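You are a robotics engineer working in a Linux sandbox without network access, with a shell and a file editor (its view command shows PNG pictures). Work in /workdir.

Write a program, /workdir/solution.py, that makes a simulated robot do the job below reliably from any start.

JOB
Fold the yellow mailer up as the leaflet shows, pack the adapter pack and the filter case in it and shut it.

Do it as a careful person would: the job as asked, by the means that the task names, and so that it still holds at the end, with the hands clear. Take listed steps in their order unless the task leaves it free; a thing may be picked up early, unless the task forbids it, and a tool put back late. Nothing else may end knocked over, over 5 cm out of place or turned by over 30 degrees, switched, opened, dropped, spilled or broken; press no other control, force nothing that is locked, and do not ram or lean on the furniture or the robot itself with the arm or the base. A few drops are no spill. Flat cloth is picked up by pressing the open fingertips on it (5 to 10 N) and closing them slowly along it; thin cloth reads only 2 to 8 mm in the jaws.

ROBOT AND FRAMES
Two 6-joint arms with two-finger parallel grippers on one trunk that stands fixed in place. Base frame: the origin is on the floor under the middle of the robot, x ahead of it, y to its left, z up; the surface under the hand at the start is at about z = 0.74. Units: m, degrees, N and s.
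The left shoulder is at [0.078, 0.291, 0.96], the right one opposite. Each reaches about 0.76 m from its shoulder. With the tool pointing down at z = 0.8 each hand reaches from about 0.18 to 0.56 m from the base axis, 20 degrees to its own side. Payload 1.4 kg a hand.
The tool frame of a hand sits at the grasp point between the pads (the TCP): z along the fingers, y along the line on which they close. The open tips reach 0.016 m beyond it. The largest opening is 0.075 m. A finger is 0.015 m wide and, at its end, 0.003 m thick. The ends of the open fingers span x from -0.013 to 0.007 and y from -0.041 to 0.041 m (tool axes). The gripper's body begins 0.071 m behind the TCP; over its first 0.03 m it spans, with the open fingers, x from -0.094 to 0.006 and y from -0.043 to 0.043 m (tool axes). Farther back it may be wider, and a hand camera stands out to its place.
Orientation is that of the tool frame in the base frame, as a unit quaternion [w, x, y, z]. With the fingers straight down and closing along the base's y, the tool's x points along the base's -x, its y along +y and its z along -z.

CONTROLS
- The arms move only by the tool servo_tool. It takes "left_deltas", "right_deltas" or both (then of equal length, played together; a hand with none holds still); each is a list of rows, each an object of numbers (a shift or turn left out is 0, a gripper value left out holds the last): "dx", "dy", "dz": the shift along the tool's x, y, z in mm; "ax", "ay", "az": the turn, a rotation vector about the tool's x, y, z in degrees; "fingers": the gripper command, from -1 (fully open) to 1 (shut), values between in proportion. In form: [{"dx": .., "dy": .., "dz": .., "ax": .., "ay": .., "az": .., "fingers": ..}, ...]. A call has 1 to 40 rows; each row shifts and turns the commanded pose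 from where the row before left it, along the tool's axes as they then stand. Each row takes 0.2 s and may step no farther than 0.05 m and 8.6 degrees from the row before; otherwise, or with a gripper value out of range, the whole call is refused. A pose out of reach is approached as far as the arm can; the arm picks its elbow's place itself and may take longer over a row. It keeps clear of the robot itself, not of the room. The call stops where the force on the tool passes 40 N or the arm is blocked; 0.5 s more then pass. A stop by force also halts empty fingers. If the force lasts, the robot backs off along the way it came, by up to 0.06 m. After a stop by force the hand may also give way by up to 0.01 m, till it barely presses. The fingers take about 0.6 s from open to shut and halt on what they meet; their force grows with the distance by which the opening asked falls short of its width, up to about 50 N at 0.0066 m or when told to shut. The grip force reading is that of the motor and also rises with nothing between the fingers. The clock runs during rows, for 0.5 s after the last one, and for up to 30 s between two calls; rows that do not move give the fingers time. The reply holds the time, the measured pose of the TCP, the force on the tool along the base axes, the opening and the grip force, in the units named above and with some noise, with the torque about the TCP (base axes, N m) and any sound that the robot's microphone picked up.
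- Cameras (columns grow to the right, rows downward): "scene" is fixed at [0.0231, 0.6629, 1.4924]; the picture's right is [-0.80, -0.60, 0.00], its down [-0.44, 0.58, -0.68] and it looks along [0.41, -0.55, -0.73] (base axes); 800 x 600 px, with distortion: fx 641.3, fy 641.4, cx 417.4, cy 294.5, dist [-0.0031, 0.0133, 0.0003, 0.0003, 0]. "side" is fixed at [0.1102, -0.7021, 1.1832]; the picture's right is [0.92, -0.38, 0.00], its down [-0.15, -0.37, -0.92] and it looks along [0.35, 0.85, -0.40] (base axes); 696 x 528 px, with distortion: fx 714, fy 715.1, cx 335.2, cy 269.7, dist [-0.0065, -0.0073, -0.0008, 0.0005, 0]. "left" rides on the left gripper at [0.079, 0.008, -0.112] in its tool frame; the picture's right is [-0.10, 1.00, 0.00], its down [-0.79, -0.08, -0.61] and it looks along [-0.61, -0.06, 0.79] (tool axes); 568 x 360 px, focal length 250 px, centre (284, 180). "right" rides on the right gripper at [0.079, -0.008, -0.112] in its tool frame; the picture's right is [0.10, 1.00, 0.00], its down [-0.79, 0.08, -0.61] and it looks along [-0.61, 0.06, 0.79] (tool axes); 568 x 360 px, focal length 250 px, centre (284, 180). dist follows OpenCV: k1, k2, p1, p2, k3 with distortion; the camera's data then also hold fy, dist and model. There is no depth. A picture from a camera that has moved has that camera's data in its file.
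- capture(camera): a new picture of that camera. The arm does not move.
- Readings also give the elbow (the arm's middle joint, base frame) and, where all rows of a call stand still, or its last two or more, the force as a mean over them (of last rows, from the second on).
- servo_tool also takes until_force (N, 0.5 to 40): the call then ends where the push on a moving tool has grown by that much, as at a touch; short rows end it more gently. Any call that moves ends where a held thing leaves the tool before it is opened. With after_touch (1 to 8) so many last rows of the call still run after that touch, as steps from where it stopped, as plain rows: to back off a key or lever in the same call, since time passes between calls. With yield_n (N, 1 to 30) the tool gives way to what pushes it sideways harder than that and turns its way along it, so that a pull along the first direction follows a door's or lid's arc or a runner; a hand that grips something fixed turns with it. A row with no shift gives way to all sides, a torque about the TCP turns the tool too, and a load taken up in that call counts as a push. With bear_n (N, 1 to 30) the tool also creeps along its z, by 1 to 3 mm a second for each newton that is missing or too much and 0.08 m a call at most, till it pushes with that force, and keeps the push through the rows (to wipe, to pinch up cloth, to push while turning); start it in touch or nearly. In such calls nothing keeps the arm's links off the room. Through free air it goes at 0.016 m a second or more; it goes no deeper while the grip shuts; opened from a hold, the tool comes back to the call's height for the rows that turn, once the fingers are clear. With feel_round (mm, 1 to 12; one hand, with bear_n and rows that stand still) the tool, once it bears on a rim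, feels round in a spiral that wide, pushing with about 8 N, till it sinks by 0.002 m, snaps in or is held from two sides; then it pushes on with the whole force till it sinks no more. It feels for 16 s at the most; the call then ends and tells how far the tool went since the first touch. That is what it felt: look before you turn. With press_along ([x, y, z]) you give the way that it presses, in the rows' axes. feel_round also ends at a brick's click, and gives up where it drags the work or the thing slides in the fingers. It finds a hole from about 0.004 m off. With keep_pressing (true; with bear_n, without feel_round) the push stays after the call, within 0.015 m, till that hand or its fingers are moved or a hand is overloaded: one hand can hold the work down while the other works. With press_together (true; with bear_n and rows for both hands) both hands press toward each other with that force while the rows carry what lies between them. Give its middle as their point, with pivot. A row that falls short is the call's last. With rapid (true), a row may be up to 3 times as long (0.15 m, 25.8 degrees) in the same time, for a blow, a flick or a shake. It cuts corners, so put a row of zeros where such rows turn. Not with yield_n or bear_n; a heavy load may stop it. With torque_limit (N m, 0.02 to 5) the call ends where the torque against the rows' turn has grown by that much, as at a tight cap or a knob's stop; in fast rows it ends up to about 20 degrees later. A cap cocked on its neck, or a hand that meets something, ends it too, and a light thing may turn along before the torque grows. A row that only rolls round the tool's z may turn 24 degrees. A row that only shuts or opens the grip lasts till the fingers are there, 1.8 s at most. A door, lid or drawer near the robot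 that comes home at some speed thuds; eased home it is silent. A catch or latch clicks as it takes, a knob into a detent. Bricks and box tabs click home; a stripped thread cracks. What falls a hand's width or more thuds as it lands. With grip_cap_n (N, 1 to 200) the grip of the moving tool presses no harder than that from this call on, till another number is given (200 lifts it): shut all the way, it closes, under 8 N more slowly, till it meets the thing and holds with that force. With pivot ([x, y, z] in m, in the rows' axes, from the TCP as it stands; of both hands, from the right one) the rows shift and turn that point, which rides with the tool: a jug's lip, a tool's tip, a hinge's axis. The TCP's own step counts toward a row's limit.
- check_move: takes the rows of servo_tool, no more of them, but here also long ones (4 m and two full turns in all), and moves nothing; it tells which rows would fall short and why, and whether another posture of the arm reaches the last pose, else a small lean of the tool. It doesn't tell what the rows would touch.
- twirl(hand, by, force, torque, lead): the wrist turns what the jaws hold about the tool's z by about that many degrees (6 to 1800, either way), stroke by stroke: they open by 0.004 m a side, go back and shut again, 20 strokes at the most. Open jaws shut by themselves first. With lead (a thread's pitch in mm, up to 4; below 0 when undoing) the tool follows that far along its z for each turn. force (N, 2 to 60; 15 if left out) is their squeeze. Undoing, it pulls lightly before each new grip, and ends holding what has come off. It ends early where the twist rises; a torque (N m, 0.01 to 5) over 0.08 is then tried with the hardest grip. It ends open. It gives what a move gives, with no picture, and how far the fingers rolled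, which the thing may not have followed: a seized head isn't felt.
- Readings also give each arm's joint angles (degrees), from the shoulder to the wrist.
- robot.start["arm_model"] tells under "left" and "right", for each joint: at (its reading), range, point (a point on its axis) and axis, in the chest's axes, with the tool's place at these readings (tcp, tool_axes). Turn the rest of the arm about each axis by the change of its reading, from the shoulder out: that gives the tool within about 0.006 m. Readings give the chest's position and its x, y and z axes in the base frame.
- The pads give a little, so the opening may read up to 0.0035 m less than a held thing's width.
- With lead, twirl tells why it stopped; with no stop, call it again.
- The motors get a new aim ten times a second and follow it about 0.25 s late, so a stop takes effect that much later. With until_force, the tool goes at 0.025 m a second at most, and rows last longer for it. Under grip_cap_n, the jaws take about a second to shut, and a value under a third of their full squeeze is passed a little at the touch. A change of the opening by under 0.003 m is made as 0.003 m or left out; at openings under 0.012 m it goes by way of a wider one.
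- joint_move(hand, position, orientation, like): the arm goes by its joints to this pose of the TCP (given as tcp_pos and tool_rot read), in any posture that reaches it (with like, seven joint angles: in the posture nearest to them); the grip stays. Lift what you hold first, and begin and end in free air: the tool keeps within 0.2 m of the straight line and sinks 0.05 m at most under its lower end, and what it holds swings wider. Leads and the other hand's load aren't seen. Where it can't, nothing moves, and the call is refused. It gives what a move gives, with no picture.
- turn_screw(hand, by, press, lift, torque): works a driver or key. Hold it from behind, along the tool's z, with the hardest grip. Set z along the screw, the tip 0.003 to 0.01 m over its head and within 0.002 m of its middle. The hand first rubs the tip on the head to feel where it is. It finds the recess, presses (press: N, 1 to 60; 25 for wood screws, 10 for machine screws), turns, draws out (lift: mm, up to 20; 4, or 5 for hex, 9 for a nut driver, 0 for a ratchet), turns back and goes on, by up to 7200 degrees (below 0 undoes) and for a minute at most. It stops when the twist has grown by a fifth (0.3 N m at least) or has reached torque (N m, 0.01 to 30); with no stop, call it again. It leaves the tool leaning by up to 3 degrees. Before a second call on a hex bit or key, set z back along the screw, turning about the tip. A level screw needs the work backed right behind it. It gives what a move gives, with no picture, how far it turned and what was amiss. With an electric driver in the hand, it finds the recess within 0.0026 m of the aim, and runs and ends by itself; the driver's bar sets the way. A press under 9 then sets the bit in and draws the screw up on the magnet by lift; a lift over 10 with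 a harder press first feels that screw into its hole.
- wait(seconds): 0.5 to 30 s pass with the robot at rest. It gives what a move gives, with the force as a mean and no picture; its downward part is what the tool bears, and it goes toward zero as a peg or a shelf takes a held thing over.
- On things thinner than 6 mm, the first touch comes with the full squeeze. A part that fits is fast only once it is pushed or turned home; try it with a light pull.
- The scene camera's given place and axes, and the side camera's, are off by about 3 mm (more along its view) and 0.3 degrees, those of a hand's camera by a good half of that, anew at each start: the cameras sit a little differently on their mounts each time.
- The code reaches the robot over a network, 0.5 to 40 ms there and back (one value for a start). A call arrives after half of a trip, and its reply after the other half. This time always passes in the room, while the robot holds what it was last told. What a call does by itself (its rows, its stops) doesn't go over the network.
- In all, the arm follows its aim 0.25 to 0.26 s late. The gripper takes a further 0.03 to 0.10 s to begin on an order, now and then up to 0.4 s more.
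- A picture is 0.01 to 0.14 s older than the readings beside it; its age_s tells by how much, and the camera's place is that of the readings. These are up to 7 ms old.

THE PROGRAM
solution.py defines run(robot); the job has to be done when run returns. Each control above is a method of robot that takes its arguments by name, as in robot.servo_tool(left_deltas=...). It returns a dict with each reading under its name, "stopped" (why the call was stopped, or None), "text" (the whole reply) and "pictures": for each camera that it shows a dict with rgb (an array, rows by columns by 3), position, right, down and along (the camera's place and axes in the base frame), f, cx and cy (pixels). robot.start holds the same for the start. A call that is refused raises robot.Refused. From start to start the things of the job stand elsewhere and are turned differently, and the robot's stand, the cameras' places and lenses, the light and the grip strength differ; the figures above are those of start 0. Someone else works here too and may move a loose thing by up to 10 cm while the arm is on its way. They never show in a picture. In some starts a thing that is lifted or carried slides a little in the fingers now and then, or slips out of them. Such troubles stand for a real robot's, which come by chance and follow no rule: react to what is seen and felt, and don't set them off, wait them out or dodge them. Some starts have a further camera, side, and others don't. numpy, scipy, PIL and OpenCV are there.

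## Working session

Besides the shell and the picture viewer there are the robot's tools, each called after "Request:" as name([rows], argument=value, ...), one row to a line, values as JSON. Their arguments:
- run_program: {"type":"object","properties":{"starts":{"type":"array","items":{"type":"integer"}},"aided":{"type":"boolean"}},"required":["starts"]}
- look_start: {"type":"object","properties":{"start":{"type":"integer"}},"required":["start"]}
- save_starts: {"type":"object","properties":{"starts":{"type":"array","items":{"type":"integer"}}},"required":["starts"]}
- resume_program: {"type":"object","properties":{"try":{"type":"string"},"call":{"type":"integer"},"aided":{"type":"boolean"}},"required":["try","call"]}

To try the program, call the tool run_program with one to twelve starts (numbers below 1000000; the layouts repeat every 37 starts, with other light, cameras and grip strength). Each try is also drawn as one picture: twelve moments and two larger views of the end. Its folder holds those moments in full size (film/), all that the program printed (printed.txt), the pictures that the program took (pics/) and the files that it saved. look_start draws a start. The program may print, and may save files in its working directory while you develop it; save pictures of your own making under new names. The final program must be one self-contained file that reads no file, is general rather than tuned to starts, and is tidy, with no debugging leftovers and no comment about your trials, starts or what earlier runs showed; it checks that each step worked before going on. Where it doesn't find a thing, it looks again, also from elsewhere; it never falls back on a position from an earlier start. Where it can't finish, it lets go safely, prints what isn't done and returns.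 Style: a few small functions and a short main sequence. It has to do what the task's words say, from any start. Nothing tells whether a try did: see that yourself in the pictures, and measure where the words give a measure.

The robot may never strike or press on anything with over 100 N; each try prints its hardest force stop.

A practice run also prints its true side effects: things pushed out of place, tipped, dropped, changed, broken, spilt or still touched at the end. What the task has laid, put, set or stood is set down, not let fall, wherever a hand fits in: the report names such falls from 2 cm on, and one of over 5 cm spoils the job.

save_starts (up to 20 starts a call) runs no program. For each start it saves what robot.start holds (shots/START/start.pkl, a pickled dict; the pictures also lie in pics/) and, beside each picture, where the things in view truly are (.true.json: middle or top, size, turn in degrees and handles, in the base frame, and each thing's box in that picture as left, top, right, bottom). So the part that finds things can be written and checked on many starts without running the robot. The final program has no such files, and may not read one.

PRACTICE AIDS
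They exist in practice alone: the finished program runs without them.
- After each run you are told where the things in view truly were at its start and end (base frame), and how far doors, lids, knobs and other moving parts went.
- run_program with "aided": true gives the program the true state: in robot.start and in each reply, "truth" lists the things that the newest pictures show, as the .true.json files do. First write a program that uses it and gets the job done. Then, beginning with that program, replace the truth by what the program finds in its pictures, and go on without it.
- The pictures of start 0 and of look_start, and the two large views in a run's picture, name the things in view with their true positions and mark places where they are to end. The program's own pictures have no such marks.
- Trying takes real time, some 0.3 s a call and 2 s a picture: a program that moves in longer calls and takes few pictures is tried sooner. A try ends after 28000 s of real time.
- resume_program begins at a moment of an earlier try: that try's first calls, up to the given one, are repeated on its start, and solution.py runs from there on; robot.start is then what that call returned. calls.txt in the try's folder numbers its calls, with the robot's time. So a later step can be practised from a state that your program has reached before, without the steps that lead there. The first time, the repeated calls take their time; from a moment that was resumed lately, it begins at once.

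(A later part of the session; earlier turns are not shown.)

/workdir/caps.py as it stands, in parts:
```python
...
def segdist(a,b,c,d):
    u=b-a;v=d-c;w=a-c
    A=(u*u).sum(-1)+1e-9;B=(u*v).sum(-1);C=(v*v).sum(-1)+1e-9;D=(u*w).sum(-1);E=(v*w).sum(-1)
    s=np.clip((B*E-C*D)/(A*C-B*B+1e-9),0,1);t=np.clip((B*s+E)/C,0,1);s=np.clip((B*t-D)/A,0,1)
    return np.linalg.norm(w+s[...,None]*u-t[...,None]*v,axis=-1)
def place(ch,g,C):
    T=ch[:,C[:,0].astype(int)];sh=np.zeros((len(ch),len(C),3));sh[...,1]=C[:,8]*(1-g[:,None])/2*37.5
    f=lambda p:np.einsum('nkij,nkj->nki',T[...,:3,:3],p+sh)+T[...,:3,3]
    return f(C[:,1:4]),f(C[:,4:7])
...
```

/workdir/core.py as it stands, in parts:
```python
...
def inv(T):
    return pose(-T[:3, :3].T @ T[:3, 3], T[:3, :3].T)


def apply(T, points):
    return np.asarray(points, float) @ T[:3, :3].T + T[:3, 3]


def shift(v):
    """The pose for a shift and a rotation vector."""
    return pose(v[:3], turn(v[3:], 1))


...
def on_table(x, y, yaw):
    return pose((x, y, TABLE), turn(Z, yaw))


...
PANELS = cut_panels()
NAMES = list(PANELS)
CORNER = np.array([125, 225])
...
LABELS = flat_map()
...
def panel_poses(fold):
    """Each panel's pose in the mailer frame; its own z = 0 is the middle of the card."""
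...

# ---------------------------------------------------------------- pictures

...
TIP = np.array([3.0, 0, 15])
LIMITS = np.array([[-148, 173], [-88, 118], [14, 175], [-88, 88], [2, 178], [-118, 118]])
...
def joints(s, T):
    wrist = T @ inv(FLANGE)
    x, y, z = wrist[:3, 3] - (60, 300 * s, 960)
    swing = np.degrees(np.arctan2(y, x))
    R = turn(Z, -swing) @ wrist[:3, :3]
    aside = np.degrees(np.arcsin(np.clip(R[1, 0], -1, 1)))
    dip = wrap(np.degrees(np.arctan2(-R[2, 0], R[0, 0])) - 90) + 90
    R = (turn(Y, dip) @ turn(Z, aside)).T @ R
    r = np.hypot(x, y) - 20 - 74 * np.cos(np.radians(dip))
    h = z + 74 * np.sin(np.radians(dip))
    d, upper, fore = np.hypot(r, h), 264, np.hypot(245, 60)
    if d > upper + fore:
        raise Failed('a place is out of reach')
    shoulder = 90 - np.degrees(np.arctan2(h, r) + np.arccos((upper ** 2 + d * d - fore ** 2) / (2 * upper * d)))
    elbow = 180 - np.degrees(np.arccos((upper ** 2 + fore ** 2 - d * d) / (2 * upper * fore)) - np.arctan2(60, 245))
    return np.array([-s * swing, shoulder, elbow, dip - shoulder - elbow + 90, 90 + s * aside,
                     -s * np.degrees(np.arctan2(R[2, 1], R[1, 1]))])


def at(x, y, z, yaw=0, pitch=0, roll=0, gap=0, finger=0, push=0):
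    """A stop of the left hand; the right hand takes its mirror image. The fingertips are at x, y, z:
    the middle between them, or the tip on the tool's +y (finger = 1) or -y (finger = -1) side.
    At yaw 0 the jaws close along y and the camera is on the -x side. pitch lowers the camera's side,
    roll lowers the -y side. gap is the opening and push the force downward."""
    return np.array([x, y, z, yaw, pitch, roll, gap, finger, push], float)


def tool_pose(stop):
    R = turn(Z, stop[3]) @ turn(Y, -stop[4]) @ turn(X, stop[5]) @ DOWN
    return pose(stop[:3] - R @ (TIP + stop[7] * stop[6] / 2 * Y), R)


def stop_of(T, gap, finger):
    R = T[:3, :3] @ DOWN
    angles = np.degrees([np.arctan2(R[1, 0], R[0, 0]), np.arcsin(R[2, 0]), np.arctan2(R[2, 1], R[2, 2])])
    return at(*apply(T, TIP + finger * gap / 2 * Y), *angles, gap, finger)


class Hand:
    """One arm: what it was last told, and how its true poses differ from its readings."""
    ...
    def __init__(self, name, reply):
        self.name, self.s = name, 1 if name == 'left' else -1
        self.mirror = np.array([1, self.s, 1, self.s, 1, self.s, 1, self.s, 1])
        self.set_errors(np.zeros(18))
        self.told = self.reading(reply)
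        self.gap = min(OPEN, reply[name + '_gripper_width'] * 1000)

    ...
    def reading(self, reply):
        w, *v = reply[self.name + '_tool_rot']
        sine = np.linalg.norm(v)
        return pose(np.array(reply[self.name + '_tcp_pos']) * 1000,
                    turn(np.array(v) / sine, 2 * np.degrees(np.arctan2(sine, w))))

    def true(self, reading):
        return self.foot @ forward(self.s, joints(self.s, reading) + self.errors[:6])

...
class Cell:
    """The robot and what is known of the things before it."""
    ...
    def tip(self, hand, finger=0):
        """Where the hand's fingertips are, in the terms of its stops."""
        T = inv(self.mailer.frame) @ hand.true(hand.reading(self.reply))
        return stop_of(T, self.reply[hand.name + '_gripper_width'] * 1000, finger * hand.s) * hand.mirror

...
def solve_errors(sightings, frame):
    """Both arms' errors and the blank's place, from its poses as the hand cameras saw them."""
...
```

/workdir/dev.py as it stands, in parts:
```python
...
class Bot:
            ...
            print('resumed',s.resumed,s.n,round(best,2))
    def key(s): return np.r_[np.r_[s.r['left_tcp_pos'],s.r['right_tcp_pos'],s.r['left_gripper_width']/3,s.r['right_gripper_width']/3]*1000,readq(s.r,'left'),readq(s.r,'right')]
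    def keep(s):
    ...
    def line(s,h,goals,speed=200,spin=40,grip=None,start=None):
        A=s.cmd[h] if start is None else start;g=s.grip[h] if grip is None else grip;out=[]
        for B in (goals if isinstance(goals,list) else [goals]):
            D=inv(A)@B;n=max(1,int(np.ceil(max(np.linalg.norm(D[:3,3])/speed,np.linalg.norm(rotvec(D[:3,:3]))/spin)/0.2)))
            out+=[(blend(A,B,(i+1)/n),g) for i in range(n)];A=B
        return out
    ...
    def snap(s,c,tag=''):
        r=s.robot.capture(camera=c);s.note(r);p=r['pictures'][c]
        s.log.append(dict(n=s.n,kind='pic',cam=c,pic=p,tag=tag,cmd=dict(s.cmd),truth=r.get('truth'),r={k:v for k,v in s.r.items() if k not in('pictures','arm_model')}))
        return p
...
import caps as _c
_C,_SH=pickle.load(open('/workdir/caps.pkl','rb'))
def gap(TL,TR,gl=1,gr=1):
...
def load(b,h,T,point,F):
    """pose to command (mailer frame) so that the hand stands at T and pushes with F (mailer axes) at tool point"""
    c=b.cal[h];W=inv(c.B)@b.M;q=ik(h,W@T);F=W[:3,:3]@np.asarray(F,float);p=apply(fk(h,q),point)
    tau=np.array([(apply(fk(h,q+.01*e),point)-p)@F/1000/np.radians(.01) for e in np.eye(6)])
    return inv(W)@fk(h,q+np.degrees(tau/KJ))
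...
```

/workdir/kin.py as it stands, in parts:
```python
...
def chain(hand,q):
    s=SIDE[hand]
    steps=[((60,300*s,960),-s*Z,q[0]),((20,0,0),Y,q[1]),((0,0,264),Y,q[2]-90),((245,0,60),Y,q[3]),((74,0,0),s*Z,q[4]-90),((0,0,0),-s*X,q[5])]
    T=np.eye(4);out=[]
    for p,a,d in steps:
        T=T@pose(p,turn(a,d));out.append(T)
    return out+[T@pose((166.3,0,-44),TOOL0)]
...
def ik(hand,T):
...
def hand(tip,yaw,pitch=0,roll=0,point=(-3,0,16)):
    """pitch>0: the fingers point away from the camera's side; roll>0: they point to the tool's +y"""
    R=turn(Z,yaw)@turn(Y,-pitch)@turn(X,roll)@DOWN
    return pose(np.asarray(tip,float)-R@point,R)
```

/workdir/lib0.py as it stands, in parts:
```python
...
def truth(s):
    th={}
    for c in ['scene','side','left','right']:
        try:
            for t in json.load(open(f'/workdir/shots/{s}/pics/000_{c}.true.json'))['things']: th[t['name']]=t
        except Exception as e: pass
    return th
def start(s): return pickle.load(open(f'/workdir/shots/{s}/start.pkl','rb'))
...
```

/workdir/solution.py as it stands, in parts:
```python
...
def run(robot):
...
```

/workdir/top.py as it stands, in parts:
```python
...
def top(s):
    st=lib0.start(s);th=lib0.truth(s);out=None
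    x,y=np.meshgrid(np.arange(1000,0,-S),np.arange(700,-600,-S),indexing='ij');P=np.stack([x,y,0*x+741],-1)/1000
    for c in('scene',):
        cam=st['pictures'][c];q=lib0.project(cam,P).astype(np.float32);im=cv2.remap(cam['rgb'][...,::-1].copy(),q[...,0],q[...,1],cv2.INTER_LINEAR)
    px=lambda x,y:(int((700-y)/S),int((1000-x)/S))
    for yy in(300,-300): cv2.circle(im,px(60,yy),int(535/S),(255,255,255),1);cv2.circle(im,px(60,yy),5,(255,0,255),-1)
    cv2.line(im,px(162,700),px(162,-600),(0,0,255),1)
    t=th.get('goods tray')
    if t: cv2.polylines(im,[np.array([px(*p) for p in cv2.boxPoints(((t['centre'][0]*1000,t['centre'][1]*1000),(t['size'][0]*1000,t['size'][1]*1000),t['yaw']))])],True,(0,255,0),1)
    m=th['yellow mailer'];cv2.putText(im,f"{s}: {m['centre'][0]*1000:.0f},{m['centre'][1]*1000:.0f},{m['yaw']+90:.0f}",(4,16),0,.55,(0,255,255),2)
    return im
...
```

```bash
cd /workdir && cat > lab.py <<'EOF'
"""development harness: resume, truth, dry runs, clearances, drawing"""
import os,sys,pickle,copy,time
import numpy as np,cv2
import core
from core import *
import kin,geo,caps as _c,lib0
from scipy.spatial import cKDTree
np.set_printoptions(precision=1,suppress=True,linewidth=200)
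_C,_SH=pickle.load(open('/workdir/caps.pkl','rb'))
SHORT={n:''.join(w[0] for w in n.split()) for n in NAMES[1:]};SHORT['lid']='lid'
LONG={v:k for k,v in SHORT.items()}
def G(gap): return 1-gap/37.5
def caps(name,T,gap): return _c.place(np.array([kin.chain(name,kin.ik(name,T))]),np.array([G(gap)]),_C)
def armgap(TL,TR,gl,gr):
    a,b=caps('left',TL,gl);c,d=caps('right',TR,gr)
    return (_c.segdist(a[:,:,None],b[:,:,None],c[:,None],d[:,None])-_C[:,7][:,None]-_C[:,7]).min()
def shelf(name,T,gap):
    a,b=caps(name,T,gap);t=np.linspace(0,1,9)[:,None];p=a[:,2:,None]+t*(b-a)[:,2:,None]
    dx=p[...,0]-_SH[0];dz=np.maximum(p[...,2]-_SH[2],_SH[1]-p[...,2])
    return ((np.hypot(np.maximum(dx,0),np.maximum(dz,0))+np.minimum(np.maximum(dx,dz),0)).min(-1)-_C[2:,7]).min()
def margin(s,T):
    try: q=joints(s,T)
    except Failed: return -99
    return min((q-LIMITS[:,0]).min(),(LIMITS[:,1]-q).min())
_cl={}
def cloud(gap):
    k=round(gap)
    if k not in _cl: _cl[k]=geo.cloud(G(k))
    return _cl[k]
def gripgap(TL,TR,gl,gr):
    return cKDTree(apply(TL,cloud(gl))).query(apply(TR,cloud(gr))[::2],distance_upper_bound=99)[0].min()
from scipy.ndimage import distance_transform_edt
_DT=[(distance_transform_edt(np.pad(LABELS!=i,80,constant_values=True))/2).astype(np.float32) for i in range(len(NAMES))]
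def cardgap(T,gap,fold,skip=(),tipfree=14):
    """clearance of the gripper (pose in mailer frame) to each panel, leaving out the last mm of the fingers"""
    P=cloud(gap);P=apply(T,P[P[:,2]<16-tipfree]);out={}
    for i,A in enumerate(panel_poses(fold)):
        if SHORT.get(NAMES[i],'floor') in skip: continue
        Q=apply(inv(A),P);u,v=(np.round((Q[:,:2]+CORNER)*2).astype(int)+80).T
        d=_DT[i][v.clip(0,1059),u.clip(0,979)]
        ins=d<.6;dd=np.hypot(d,np.maximum(np.abs(Q[:,2])-1.3,0)).min()
        if ins.any() and dd<4:
            z=Q[ins,2];z=z[np.abs(z)<40]
            if len(z) and z.min()<0<z.max() and np.sort(np.abs(z))[0]<4: dd=-min(z.max(),-z.min())
        out[SHORT.get(NAMES[i],'floor')]=dd
    out['table']=P[:,2].min()
    return out
def F(**kw):
    f=dict.fromkeys(NAMES[1:],0.)
    for k,v in kw.items():
        for kk in ([k] if k in LONG else ['l'+k,'r'+k]): f[LONG[kk]]=v
    return f
def draw(scenes,path='/workdir/v/a.png',S=1.0):
    """scenes: list of (fold,[(T,gap)..],title); three views each"""
    rows=[]
    for fold,hands,title in scenes:
        ims=[]
        for R in (np.array([[0,-1,0],[-1,0,0],[0,0,-1.]]),np.array([[0,-1,0],[0,0,-1],[1,0,0.]]),np.array([[1,0,0],[0,0,-1],[0,1,0.]])):
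            top=R[2,2]!=0;im=np.full((int(440*S) if top else int(440*S),int(560*S),3),235,np.uint8);c=np.array([280,240 if top else 400])*S
            items=[]
            for A,(_,_,_,o) in zip(panel_poses(fold),PANELS.values()):
                Q=apply(A,np.c_[o,np.zeros(len(o))])@R.T;items.append((Q[:,2].mean(),Q))
            for _,Q in sorted(items,key=lambda t:-t[0]):
                q=[np.round(Q[:,:2]*S+c).astype(np.int32)];cv2.fillPoly(im,q,(90,210,240));cv2.polylines(im,q,True,(0,70,110))
            for (T,gap),col in zip(hands,((200,0,0),(0,0,200))):
                for p in (apply(T,cloud(gap))@R.T)[:,:2]*S+c: cv2.circle(im,(int(p[0]),int(p[1])),0,col)
            if not top: cv2.line(im,(0,int(c[1])),(9999,int(c[1])),(0,0,0))
            ims.append(im)
        cv2.putText(ims[0],title,(4,14),0,.45,(0,0,0));rows.append(np.hstack(ims))
    cv2.imwrite(path,np.vstack(rows))
def TP(stop,s=1): return tool_pose(np.array(stop)*[1,s,1,s,1,s,1,s,1])

class Spy:
    """wraps the robot: counts calls, keeps the truth and the state for resuming"""
    def __init__(s,robot):
        s.robot=robot;s.start=robot.start;s.Refused=robot.Refused;s.truth={};s.n=0;s.cell=None;s.pics=[];s.note(robot.start);s.last=robot.start;s.dry=isinstance(robot,Dry)
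    def note(s,r):
        for t in r.get('truth',[]): s.truth[t['name'].replace('yellow mailer ','')]=t
    def key(s):
        r=s.last;return np.r_[np.r_[r['left_tcp_pos'],r['right_tcp_pos'],r['left_gripper_width']/3,r['right_gripper_width']/3]*1000,r['left_joint angles'],r['right_joint angles']]
    def mark(s,name):
        """a moment to resume from"""
        print(f'MARK {name} call {s.n} t={s.last["clock"]}')
        if s.dry: return
        c=s.cell;d={k:v for k,v in c.__dict__.items() if k not in('robot','reply')}
        with open('/workdir/marks.pkl','ab') as f: pickle.dump((s.key(),name,s.n,s.truth,d),f)
    def restore(s):
        if s.start['clock']==0: return None
        f=open('/workdir/marks.pkl','rb');best=3;got=None
        try:
            while True:
                e=pickle.load(f);d=np.abs(e[0]-s.key()).sum()
                if d<best+.5: best=min(best,d);got=e
        except EOFError: pass
        assert got,'no mark here'
        s.n=got[2];s.truth={**got[3],**s.truth};s.cell.__dict__.update(got[4]);print('resumed at',got[1],s.n);return got[1]
    def __getattr__(s,k):
        def call(**kw):
            r=getattr(s.robot,k)(**kw);s.n+=1;s.note(r)
            if 'left_tcp_pos' in r: s.last=r
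            for kk,v in r.items():
                if 'out of reach' in kk or 'sound' in kk or 'heard' in kk: print('  !',s.n,kk,v)
            if k=='capture' and not s.dry:
                pickle.dump(dict(pic=r['pictures'][kw['camera']],reply={a:b for a,b in s.last.items() if a not in('pictures','arm_model')},truth=dict(s.truth),cam=kw['camera'],
                    errors={h.name:h.errors for h in(s.cell.left,s.cell.right)},frame=s.cell.mailer.frame,fold=dict(s.cell.mailer.fold)),open(f'pic{s.n:03d}.pkl','wb'))
            return r
        return call
    def frame(s):
        m=s.truth['yellow mailer'];return on_table(m['centre'][0]*1000,m['centre'][1]*1000,m['yaw']+90)
    def fold(s): return {n:s.truth[n]['now'] if n in s.truth else 0. for n in NAMES[1:]}
    def show(s,tag,keys='',hand=None,finger=0):
        c=s.cell;m=s.truth['yellow mailer'];t=''
        if hand:
            told=stop_of(inv(c.mailer.frame)@hand.true(hand.told),hand.gap,finger*hand.s)*hand.mirror;p=c.tip(hand,finger)
            t=f"{hand.name[0]} {p[:3]} off {p[:3]-told[:3]} w{p[6]:.0f} F{s.last[hand.name+'_wrist_force']}"
        print(s.n,tag,t,' '.join(f"{k}={s.truth[LONG[k]]['now']:.0f}" for k in keys.split() if LONG[k] in s.truth),'M',[round(v*1000) for v in m['centre']],m['yaw']+90,m.get('tilt'))
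class Dry:
    Refused=ValueError
    def __init__(s,n):
        s.start=lib0.start(n);s.start['truth']=list(lib0.truth(n).values());s.H={h:Hand(h,s.start) for h in('left','right')};s.n=0;s.t=0
        s.T={h:s.H[h].told for h in s.H};s.g={h:75 for h in s.H};s.worst=np.full(5,99.)
    def reply(s):
        s.n+=1;r={k:v for k,v in s.start.items() if k not in('pictures','truth')};r['stopped']=None;r['clock']=round(s.t,1)
        for h in s.H:
            r[h+'_tcp_pos']=list(s.T[h][:3,3]/1000);r[h+'_tool_rot']=list(kin.Rot.from_matrix(s.T[h][:3,:3]).as_quat(scalar_first=True));r[h+'_gripper_width']=s.g[h]/1000
        return r
    def servo_tool(s,**kw):
        rows={h:kw[h+'_deltas'] for h in s.H if h+'_deltas' in kw};w=[]
        for i in range(len(next(iter(rows.values())))):
            for h in rows:
                d=rows[h][i];v=np.array([d[k] for k in('dx','dy','dz','ax','ay','az')]);assert np.linalg.norm(v[:3])<50 and np.linalg.norm(v[3:])<8.6,v
                s.T[h]=s.T[h]@shift(v);s.g[h]=(1-d['fingers'])*37.5
            L,R=s.T['left'],s.T['right'];gl,gr=s.g['left'],s.g['right'];s.t+=.2
            w.append((gripgap(L,R,gl,gr),armgap(L,R,gl,gr),min(shelf(h,s.T[h],s.g[h]) for h in rows),margin(1,L),margin(-1,R)))
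        k=np.argmin(w,0);w=np.min(w,0);s.t+=.5;s.worst=np.minimum(s.worst,w)
        if (w<[10,10,10,4,4]).any():
            fr=sys._getframe(3);print('!!',s.n+1,fr.f_code.co_name,fr.f_lineno,'grip,arm,shelf,limL,limR',w,'rows',k,*[joints(s.H[h].s,s.T[h]).round() for h in rows],file=sys.stderr)
        return s.reply()
    def wait(s,seconds): s.t+=seconds;return s.reply()
    def capture(s,camera):
        r=s.reply();r['pictures']=s.start['pictures'];return r
def begin(robot):
    spy=Spy(robot);cell=Cell(spy);spy.cell=cell
    return spy,cell,spy.restore()
EOF
cat > dry.py <<'EOF'
import sys,io,contextlib,lab,solution
d=lab.Dry(int(sys.argv[1]) if len(sys.argv)>1 else 0)
if len(sys.argv)>4:
    for t in d.start['truth']:
        if t['name']=='yellow mailer': t['centre']=[float(sys.argv[2])/1000,float(sys.argv[3])/1000,.741];t['yaw']=float(sys.argv[4])-90
with contextlib.redirect_stdout(io.StringIO()): solution.run(d)
print('dry ok',d.n,'calls',round(d.t),'s',d.worst)
EOF
cat > t2.py <<'EOF'
from lab import *
S=pickle.load(open('sight34.pkl','rb'));st=lib0.start(34);H={h:Hand(h,st) for h in S};rng=np.random.default_rng(0)
for n in (2,3,4,6):
    E=[]
    for k in range(4):
        pick={h:rng.choice(20,n,replace=False) for h in S}
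        w,fr=solve_errors({H[h]:[S[h][i] for i in pick[h]] for h in S},on_table(370,15,3))
        for h in S:
            for i,(rd,seen) in enumerate(S[h]):
                if i not in pick[h]:
                    mount=shift(np.array({'left':[-0.74,0.23,1.5,0,0,0],'right':[-0.32,1.48,-0.82,-.16,0,0]}[h]))
                    E.append(apply(inv(fr)@H[h].true(rd),TIP)-apply(inv(mount@seen),TIP))
    print(n,np.sqrt(np.mean(np.square(E),0)).round(2).tolist(),np.abs(E).max(0))
EOF
python t2.py
```

```text
2 [1.35, 1.76, 2.53] [3.6 4.9 7.5]
3 [1.3, 1.43, 1.38] [3.4 3.9 3.9]
4 [1.15, 0.82, 1.1] [3.  2.1 3. ]
6 [1.08, 0.91, 0.72] [2.8 2.5 2.3]
```

```bash
cd /workdir && cat > plan.py <<'EOF'
from lab import *
POSES=[(395,176,10),(340,270,0),(405,200,0),(360,100,0)]
def reach(stop,s,poses=None):
    out=[]
    for w in poses or POSES:
        T=on_table(*w)@TP(stop,s);m=margin(s,T)
        if m>-99:
            q=joints(s,T);j=np.minimum(q-LIMITS[:,0],LIMITS[:,1]-q).argmin()+1;sh=shelf('left' if s>0 else 'right',T,stop[6])
            out.append(f'{m:.0f}(J{j})'+(f'S{sh:.0f}' if sh<15 else ''))
        else: out.append('far')
    return ' '.join(out)
def rep(tag,stop,s,fold,other=None,poses=None,both=False):
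    cg=cardgap(TP(stop,s),stop[6],fold);t=' '.join(f'{k}:{v:.0f}' for k,v in cg.items() if v<12 and k!='table')
    o=''
    if other is not None:
        A,B=(stop,other) if s>0 else (other,stop);o=f' grip {gripgap(TP(A,1),TP(B,-1),A[6],B[6]):.0f}'
        try: o+=f' arm {min(armgap(on_table(*w)@TP(A,1),on_table(*w)@TP(B,-1),A[6],B[6]) for w in poses or POSES):.0f}'
        except Exception: pass
    print(f'{tag:10s}',reach(stop,s,poses),('| '+reach(stop,-s,poses)) if both else '','|',t,o)
def arc(c,r,a,sense=1): return c[0]+sense*r*np.cos(np.radians(a)),c[1]+r*np.sin(np.radians(a))
EOF
cat > p1.py <<'EOF'
from plan import *
for roll in (2.5,-15,-25,-35): rep('catch',at(-47,25,2.6,-90,0,roll,70,1),1,F(fw=max(0,-roll)))
H=at(25,50,2.6,0,10,-40)
rep('hold',H,-1,F())
for a in (10,45,90,135,172):
    x,z=arc((-56.5,1.3),47,a,-1)
    rep(f'fw{a}',at(x,45,z+(3 if a>100 else -3),-90,0,50 if a<100 else 40,40,-1),1,F(fw=a),H);rep('  hold',H,-1,F(fw=a))
Lf=at(-56.5,35,25,-90,10,0,3);rep('lift',Lf,1,F(fw=88))
H=at(-20,35,2.6,-90,20,-3,75,1);rep('hold',H,1,F(fw=88))
for yaw,pitch,roll in((0,0,-55),(0,25,-55),(15,0,-55),(30,0,-55),(0,40,-50)):
  print(yaw,pitch,roll)
  for a in (5,45,90,115):
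    x,z=arc((56.5,1.3),112,a)
    rep(f'bw{a}',at(x,100,z,yaw,pitch,roll),-1,F(fw=88,bw=a+12),H)
for yaw,pitch,roll in((0,0,-40),(0,0,-55),(-30,0,-50),(30,0,-50),(0,20,-50)):
  print(yaw,pitch,roll)
  for a,lid in ((120,0),(150,-10),(172,-36)):
    x,z=arc((56.5,1.3),48,a-4)
    rep(f'bw{a}',at(x,50,z,yaw,pitch,roll),-1,F(fw=88,bw=a,lid=lid))
EOF
python p1.py
```

```text
catch      46(J3) 21(J3) 42(J3) 48(J3)  | fw:12 
catch      43(J4) 40(J6) 42(J4) 43(J4)  |  
catch      30(J4) 38(J6) 28(J4) 31(J4)  |  
catch      17(J4) 26(J4) 14(J4) 17(J4)  | floor:10 
hold       51(J3) 54(J2) 54(J2) 61(J5)  | floor:8 
fw10       14(J3)S-24 far 1(J3)S-25 19(J3)S-32  | fw:0  grip 65 arm 43
  hold     51(J3) 54(J2) 54(J2) 61(J5)  | floor:8 
fw45       15(J3)S3 far 2(J3)S-1 19(J3)S-6  | fw:2  grip 67 arm 86
  hold     51(J3) 54(J2) 54(J2) 61(J5)  | floor:8 
fw90       18(J3) -13(J3)S6 8(J3) 21(J3)S14  | fw:10  grip 62 arm 84
  hold     51(J3) 54(J2) 54(J2) 61(J5)  | floor:8 
fw135      28(J3) 2(J3) 22(J3) 30(J3)  |   grip 43 arm 62
  hold     51(J3) 54(J2) 54(J2) 61(J5)  | floor:8 
fw172      29(J3) 5(J3) 24(J3) 32(J3)  |   grip 30 arm 47
  hold     51(J3) 54(J2) 54(J2) 61(J5)  | floor:8 
lift       47(J3) 30(J3) 44(J6) 48(J3)  | fw:-10 
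hold       43(J3) 21(J6) 36(J6) 43(J3)  |  
0 0 -55
bw5        far far far 36(J3)  | rlw:-15  grip inf
bw45       far 31(J3) far 37(J5)  | rlw:-1  grip inf
bw90       32(J3) 49(J5) 42(J5) 38(J5)  |   grip 79 arm 87
bw115      37(J5) 52(J5) 44(J5) 39(J5)  |   grip 64 arm 69
0 25 -55
bw5        far 45(J2) 31(J3) 43(J5)  | rlw:-18  grip inf
bw45       27(J3) 58(J5) 50(J5) 44(J5)  | rlw:-11  grip inf arm 153
bw90       44(J5) 63(J5) 54(J5) 47(J5)  | rlw:9  grip 80 arm 87
bw115      45(J5) 66(J4) 56(J5) 45(J3)  |   grip 64 arm 69
15 0 -55
bw5        far 42(J3) 22(J3) 44(J5)  | rlw:-17  grip inf
bw45       12(J3) 52(J6) 46(J3) 45(J5)  | rlw:-10  grip inf arm 153
bw90       45(J5) 48(J6) 53(J5) 47(J5)  |   grip 79 arm 86
bw115      46(J5) 45(J6) 54(J6) 47(J3)  |   grip 63 arm 67
30 0 -55
bw5        29(J3) 41(J6) 46(J2) 55(J6)  | rlw:-19  grip inf arm 117
bw45       51(J3) 40(J6) 47(J6) 54(J6)  | rlw:-20  grip inf arm 121
bw90       54(J6) 36(J6) 44(J6) 48(J3)  | rlw:4  grip 78 arm 86
bw115      52(J6) 33(J6) 41(J6) 36(J3)  | rlw:12  grip 63 arm 67
0 40 -50
bw5        35(J3) 51(J2) 48(J2) 53(J5)  | riw:1 rlw:-18  grip inf arm 167
bw45       52(J5) 65(J2) 61(J5) 54(J5)  | rlw:-21  grip inf arm 148
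bw90       54(J5) 66(J4) 66(J5) 47(J3)  | rlw:0  grip 80 arm 87
bw115      56(J5) 59(J4) 60(J3) 36(J3)  |   grip 64 arm 69
0 0 -40
bw120      21(J3) 41(J3) 37(J3) 55(J5)  | bw:3 lid:4 rlw:8 
bw150      37(J3) 48(J3) 47(J3) 55(J5)  | bw:8 lid:9 
bw172      42(J3) 51(J3) 50(J3) 55(J5)  | bw:11 
0 0 -55
bw120      39(J5) 53(J5) 46(J5) 42(J5)  | bw:1 lid:4 rbe:5 rlw:6 
bw150      40(J5) 54(J5) 47(J5) 42(J5)  | bw:5 lid:8 rbe:11 rlw:11 
bw172      40(J5) 53(J2) 47(J5) 43(J5)  | bw:7 lid:11 
-30 0 -50
bw120      far far far 27(J4)  | bw:8 lid:10 
bw150      far far far 36(J4)  | bw:10 
bw172      far far far 38(J5)  | bw:9 
30 0 -50
bw120      50(J6) 33(J6) 40(J6) 45(J6)  | bw:-2 lid:-7 rbe:7 rlw:-17 
bw150      50(J6) 32(J6) 39(J6) 44(J6)  | bw:3 lid:3 tf:5 rlw:-0 
bw172      49(J6) 31(J6) 39(J6) 44(J6)  | bw:8 lid:6 tf:1 rfe:11 rlw:0 
0 20 -50
bw120      52(J5) 62(J2) 61(J5) 56(J5)  | bw:0 lid:1 rbe:5 rlw:1 
bw150      52(J5) 62(J2) 62(J5) 56(J3)  | bw:3 lid:6 rbe:9 rlw:8 
bw172      53(J5) 60(J2) 61(J2) 54(J3)  | bw:6 lid:9 rlw:11 /workdir/core.py:298: RuntimeWarning: invalid value encountered in arccos
  shoulder = 90 - np.degrees(np.arctan2(h, r) + np.arccos((upper ** 2 + d * d - fore ** 2) / (2 * upper * d)))
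/workdir/core.py:299: RuntimeWarning: invalid value encountered in arccos
  elbow = 180 - np.degrees(np.arccos((upper ** 2 + fore ** 2 - d * d) / (2 * upper * fore)) - np.arctan2(60, 245))
```

```bash
cd /workdir && python - <<'EOF'
import re
s=open('core.py').read()
s=s.replace("    if d > upper + fore:\n","    if not 20 < d < upper + fore:\n")
open('core.py','w').write(s)
EOF
cat >> plan.py <<'EOF'
import itertools
def mreach(stop,s,w):
    T=on_table(*w)@TP(stop,s);m=margin(s,T)
    return m if m<0 else min(m,shelf('left' if s>0 else 'right',T,stop[6])/2+3)
def search(frames,yaws,pitches,rolls,poses,sides=(1,-1),need=4,top=8):
    """frames: list of (stop, fold, skip)"""
    out=[]
    for o in itertools.product(yaws,pitches,rolls):
        c=99;who=''
        for st,fold,skip in frames:
            st=st.copy();st[3:6]=o;g=cardgap(TP(st),st[6],fold,skip);k=min(g,key=g.get)
            if g[k]<c: c=g[k];who=k
            if c<need: break
        if c<need: continue
        m=[]
        for s in sides:
            for w in poses:
                m.append(min(mreach(np.r_[st[:3],o,st[6:]],s,w) for st,_,_ in frames))
        out.append((min(m),c,who,o,np.round(m).astype(int).tolist()))
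    out.sort(key=lambda t:-min(t[0],20)-min(t[1],12))
    for t in out[:top]: print(f'  o={t[3]} clear {t[1]:.0f} ({t[2]}) reach {t[4]}')
EOF
cat > p2.py <<'EOF'
from plan import *
PS=[(400,120,0),(400,200,0),(380,270,0),(400,200,15),(380,270,15)]
for lid in (0,-30):
    print('back ear lid',lid)
    fr=[]
    for a in (0,30,60,90,120,150,172):
        t=np.radians(a-8);fr.append((at(56.5-38*np.sin(t),85+38*np.cos(t),40),F(fw=88,bw=88,lid=lid,lbe=a),('lbe',)))
    search(fr,range(-90,31,15),range(0,61,10),range(-60,31,10),PS)
print('front ear')
fr=[]
for a in (0,30,60,90,120,150,172):
    t=np.radians(a-8);fr.append((at(-56.5+38*np.sin(t),85+38*np.cos(t),40),F(fw=88,bw=88,lid=0,lfe=a),('lfe',)))
search(fr,range(-105,31,15),range(0,61,10),range(-60,31,10),PS)
EOF
time python p2.py
```

```text
back ear lid 0
  o=(-75, 60, 20) clear 10 (llw) reach [25, 29, 21, 16, 21, 37, 44, 51, 53, 58]
  o=(-90, 30, 30) clear 4 (llw) reach [30, 30, 18, 21, 21, 58, 62, 36, 59, 34]
  o=(-90, 40, 30) clear 6 (llw) reach [28, 31, 15, 19, 21, 51, 67, 54, 64, 49]
  o=(30, 50, -40) clear 12 (lfe) reach [16, 17, 18, 7, 7, 42, 47, 37, 51, 50]
  o=(-90, 50, 30) clear 8 (llw) reach [27, 32, 11, 18, 22, 45, 56, 57, 63, 57]
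  o=(0, 60, -20) clear 12 (llw) reach [16, 17, 18, 7, 7, 39, 47, 41, 49, 55]
  o=(-15, 60, -10) clear 9 (llw) reach [17, 18, 20, 8, 9, 41, 51, 44, 52, 57]
  o=(0, 60, -10) clear 11 (llw) reach [15, 14, 13, 7, 5, 47, 47, 38, 56, 53]
back ear lid -30
  o=(-75, 40, 20) clear 12 (bw) reach [32, 34, 29, 23, 24, 57, 65, 44, 60, 37]
  o=(-75, 50, 20) clear 13 (bw) reach [28, 32, 26, 19, 22, 48, 63, 59, 65, 55]
  o=(-60, 40, 20) clear 12 (lfe) reach [29, 29, 28, 20, 19, 59, 61, 33, 59, 32]
  o=(-90, 30, 30) clear 15 (llw) reach [30, 30, 18, 21, 21, 58, 62, 36, 59, 34]
  o=(-60, 60, 0) clear 11 (bw) reach [33, 29, 18, 24, 29, 45, 51, 56, 53, 56]
  o=(-45, 40, 10) clear 9 (bw) reach [33, 33, 32, 24, 23, 62, 56, 24, 53, 21]
  o=(-60, 50, 0) clear 9 (bw) reach [39, 39, 27, 30, 34, 54, 67, 57, 59, 43]
  o=(15, 40, -20) clear 9 (bw) reach [29, 28, 28, 20, 19, 47, 47, 32, 59, 32]
front ear
  o=(-75, 50, -20) clear 5 (fw) reach [12, -4, -15, 12, -5, 39, 43, 48, 36, 30]
  o=(-90, 50, -10) clear 6 (fw) reach [4, -12, -24, 3, -13, 40, 44, 48, 38, 25]
  o=(-75, 60, -20) clear 4 (fw) reach [-2, -17, -27, -3, -18, 31, 37, 44, 27, 31]
  o=(-105, 50, 0) clear 8 (fw) reach [-6, -22, -33, -7, -23, 41, 44, 48, 37, 24]
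  o=(-90, 60, -10) clear 7 (fw) reach [-10, -24, -33, -11, -25, 31, 36, 42, 28, 31]
  o=(-105, 60, 0) clear 8 (fw) reach [-19, -32, -41, -20, -33, 30, 35, 40, 28, 30]
  o=(-90, 0, -10) clear 10 (fw) reach [35, 32, 19, 40, 35, -99, -99, -99, -99, -99]
  o=(-90, 10, -10) clear 10 (fw) reach [39, 25, 11, 42, 27, 21, -99, -99, -99, -99]
real	0m27.663s
user	0m27.492s
sys	0m0.336s
```

```bash
cd /workdir && cat > p3.py <<'EOF'
from plan import *
PS=[(400,120,0),(400,200,0),(380,270,0),(400,200,15),(380,270,15)]
B=dict(fw=88,bw=88,fe=88,be=88)
H=at(-56.5,52,28,-90,30,0,3)
rep('holder',H,1,F(**B),None,PS,True)
for tag,st,f in [('k0',at(0,235,15,0,25,-50),dict(low=25)),('k1',at(0,190,15,0,25,-50),dict(low=15)),('k2',at(5,159,70,0,30,-42),dict(low=45)),('k3',at(10,124,95,0,35,-35),dict(low=70)),
  ('k4',at(10,91,102,0,35,-25,30,-1),dict(low=90)),('k5',at(10,57,92,0,35,-25,50,-1),dict(low=90,lwt=25,liw=25)),('k6',at(10,44,65,0,35,-25,55,-1),dict(low=90,lwt=45,liw=45)),
  ('k7',at(10,48,36,0,35,-12,46,-1),dict(low=90,lwt=70,liw=65)),('k8',at(10,55,25,0,35,0,37,-1),dict(low=90,lwt=80,liw=75)),('k9',at(10,80,25,0,35,0,9,-1),dict(low=90,lwt=90,liw=90))]:
    rep(tag,st,1,F(**B,**f),H,PS,True)
print('wing')
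for lid in (0,-14):
    fr=[]
    for a in (0,30,60,90,120,150,172):
        t=np.radians(a-8);A=panel_poses(F(**B,lid=lid))[3]
        fr.append((at(*apply(A,(117.5+60,77.3+36*np.cos(t),36*np.sin(t)))),F(**B,lid=lid,llw=a,ow=90,wt=90,iw=90),('llw',)))
    search(fr,range(-120,31,15),range(0,91,15),range(-60,61,10),PS)
EOF
time python p3.py
```

```text
holder     44(J3) 28(J6) 11(J6) 35(J3) 31(J6) | 69(J5) 62(J4) 39(J3) 52(J4) 30(J3) | fw:-12 lfe:8 
k0         35(J5) 20(J4) 1(J4) 36(J5) 25(J4)S9 | 42(J5) 49(J3) 51(J3) 39(J5) 44(J5) |   grip inf arm 189
k1         34(J5) 32(J4) 14(J4) 34(J5) 36(J4) | 46(J5) 53(J3) 56(J4) 42(J5) 47(J5) | liw:-12  grip inf arm 187
k2         39(J5) 38(J5) 32(J4) 39(J5) 38(J5) | 47(J3) 57(J3) 64(J3) 54(J5) 60(J5) | liw:-11  grip inf arm 187
k3         43(J3) 43(J5) 40(J5) 34(J3) 42(J5) | 51(J3) 64(J3) 75(J3) 67(J5) 72(J3) | liw:-1  grip inf arm 148
k4         41(J3) 45(J3) 50(J5) 32(J3) 36(J3) | 59(J3) 76(J3) 71(J3) 75(J3) 61(J3) | liw:5  grip inf arm 113
k5         40(J3) 43(J3) 46(J3) 31(J3) 33(J3) | 63(J3) 79(J2) 63(J3) 71(J3) 55(J3) | liw:8  grip 67 arm 81
k6         38(J3) 40(J3) 42(J3) 29(J3) 30(J3) | 64(J3) 74(J2) 61(J3) 69(J2) 53(J3) | lid:5 tf:6 low:11 lwt:12 liw:5 llw:-2  grip 56 arm 78
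k7         36(J3) 35(J3) 34(J3) 28(J3) 25(J3) | 72(J3) 67(J3) 43(J3) 64(J3) 42(J3) | lid:7 lfe:11 lbe:8 low:7 lwt:10 liw:7 llw:1  grip 50 arm 63
k8         38(J3) 33(J3) 29(J3) 30(J3) 25(J3) | 62(J5) 49(J3) far 53(J3) 15(J3) | lid:7 lfe:4 lbe:4 low:-18 lwt:4 liw:9 llw:7  grip 39 arm 45
k9         37(J3) 33(J3) 30(J3) 29(J3) 24(J3) | 62(J5) 54(J3) 15(J3) 56(J3) 25(J3) | lid:7 lfe:-10 lbe:-7 low:-15 lwt:1 liw:-16 llw:7  grip 48 arm 58
wing
  o=(-75, 45, 30) clear 13 (lid) reach [29, 30, 31, 21, 21, 56, 68, 45, 66, 44]
  o=(-75, 60, 20) clear 13 (lid) reach [30, 30, 25, 21, 26, 46, 60, 67, 62, 61]
  o=(-90, 30, 40) clear 16 (lid) reach [29, 28, 27, 21, 20, 60, 60, 30, 61, 35]
  o=(-60, 60, 10) clear 11 (tf) reach [30, 34, 29, 21, 25, 47, 62, 66, 66, 59]
  o=(-75, 45, 20) clear 10 (tf) reach [38, 40, 31, 30, 32, 60, 65, 44, 58, 36]
  o=(-60, 45, 30) clear 13 (lid) reach [28, 26, 24, 20, 18, 61, 58, 24, 61, 34]
  o=(-90, 45, 30) clear 13 (lid) reach [34, 36, 17, 26, 29, 54, 70, 53, 66, 47]
  o=(-90, 45, 40) clear 16 (lid) reach [24, 26, 29, 16, 18, 49, 66, 57, 71, 56]
  o=(-90, 30, 40) clear 18 (lid) reach [33, 32, 28, 25, 24, 64, 56, 24, 56, 27]
  o=(-90, 45, 40) clear 17 (lid) reach [28, 30, 31, 20, 22, 53, 69, 54, 70, 51]
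  o=(-75, 45, 20) clear 16 (lid) reach [42, 45, 32, 34, 36, 64, 61, 39, 53, 26]
  o=(-75, 45, 30) clear 18 (lid) reach [33, 34, 35, 25, 25, 59, 64, 41, 61, 38]
  o=(-75, 60, 20) clear 15 (lid) reach [34, 31, 26, 25, 30, 50, 64, 65, 61, 55]
  o=(-60, 45, 20) clear 16 (lid) reach [38, 38, 38, 30, 29, 65, 56, 27, 52, 22]
  o=(-60, 60, 0) clear 14 (lid) reach [35, 29, 24, 34, 29, 55, 68, 62, 54, 46]
  o=(-60, 60, 10) clear 16 (lid) reach [34, 34, 29, 25, 29, 51, 65, 62, 66, 53]
real	0m49.836s
user	0m49.496s
sys	0m0.406s
```

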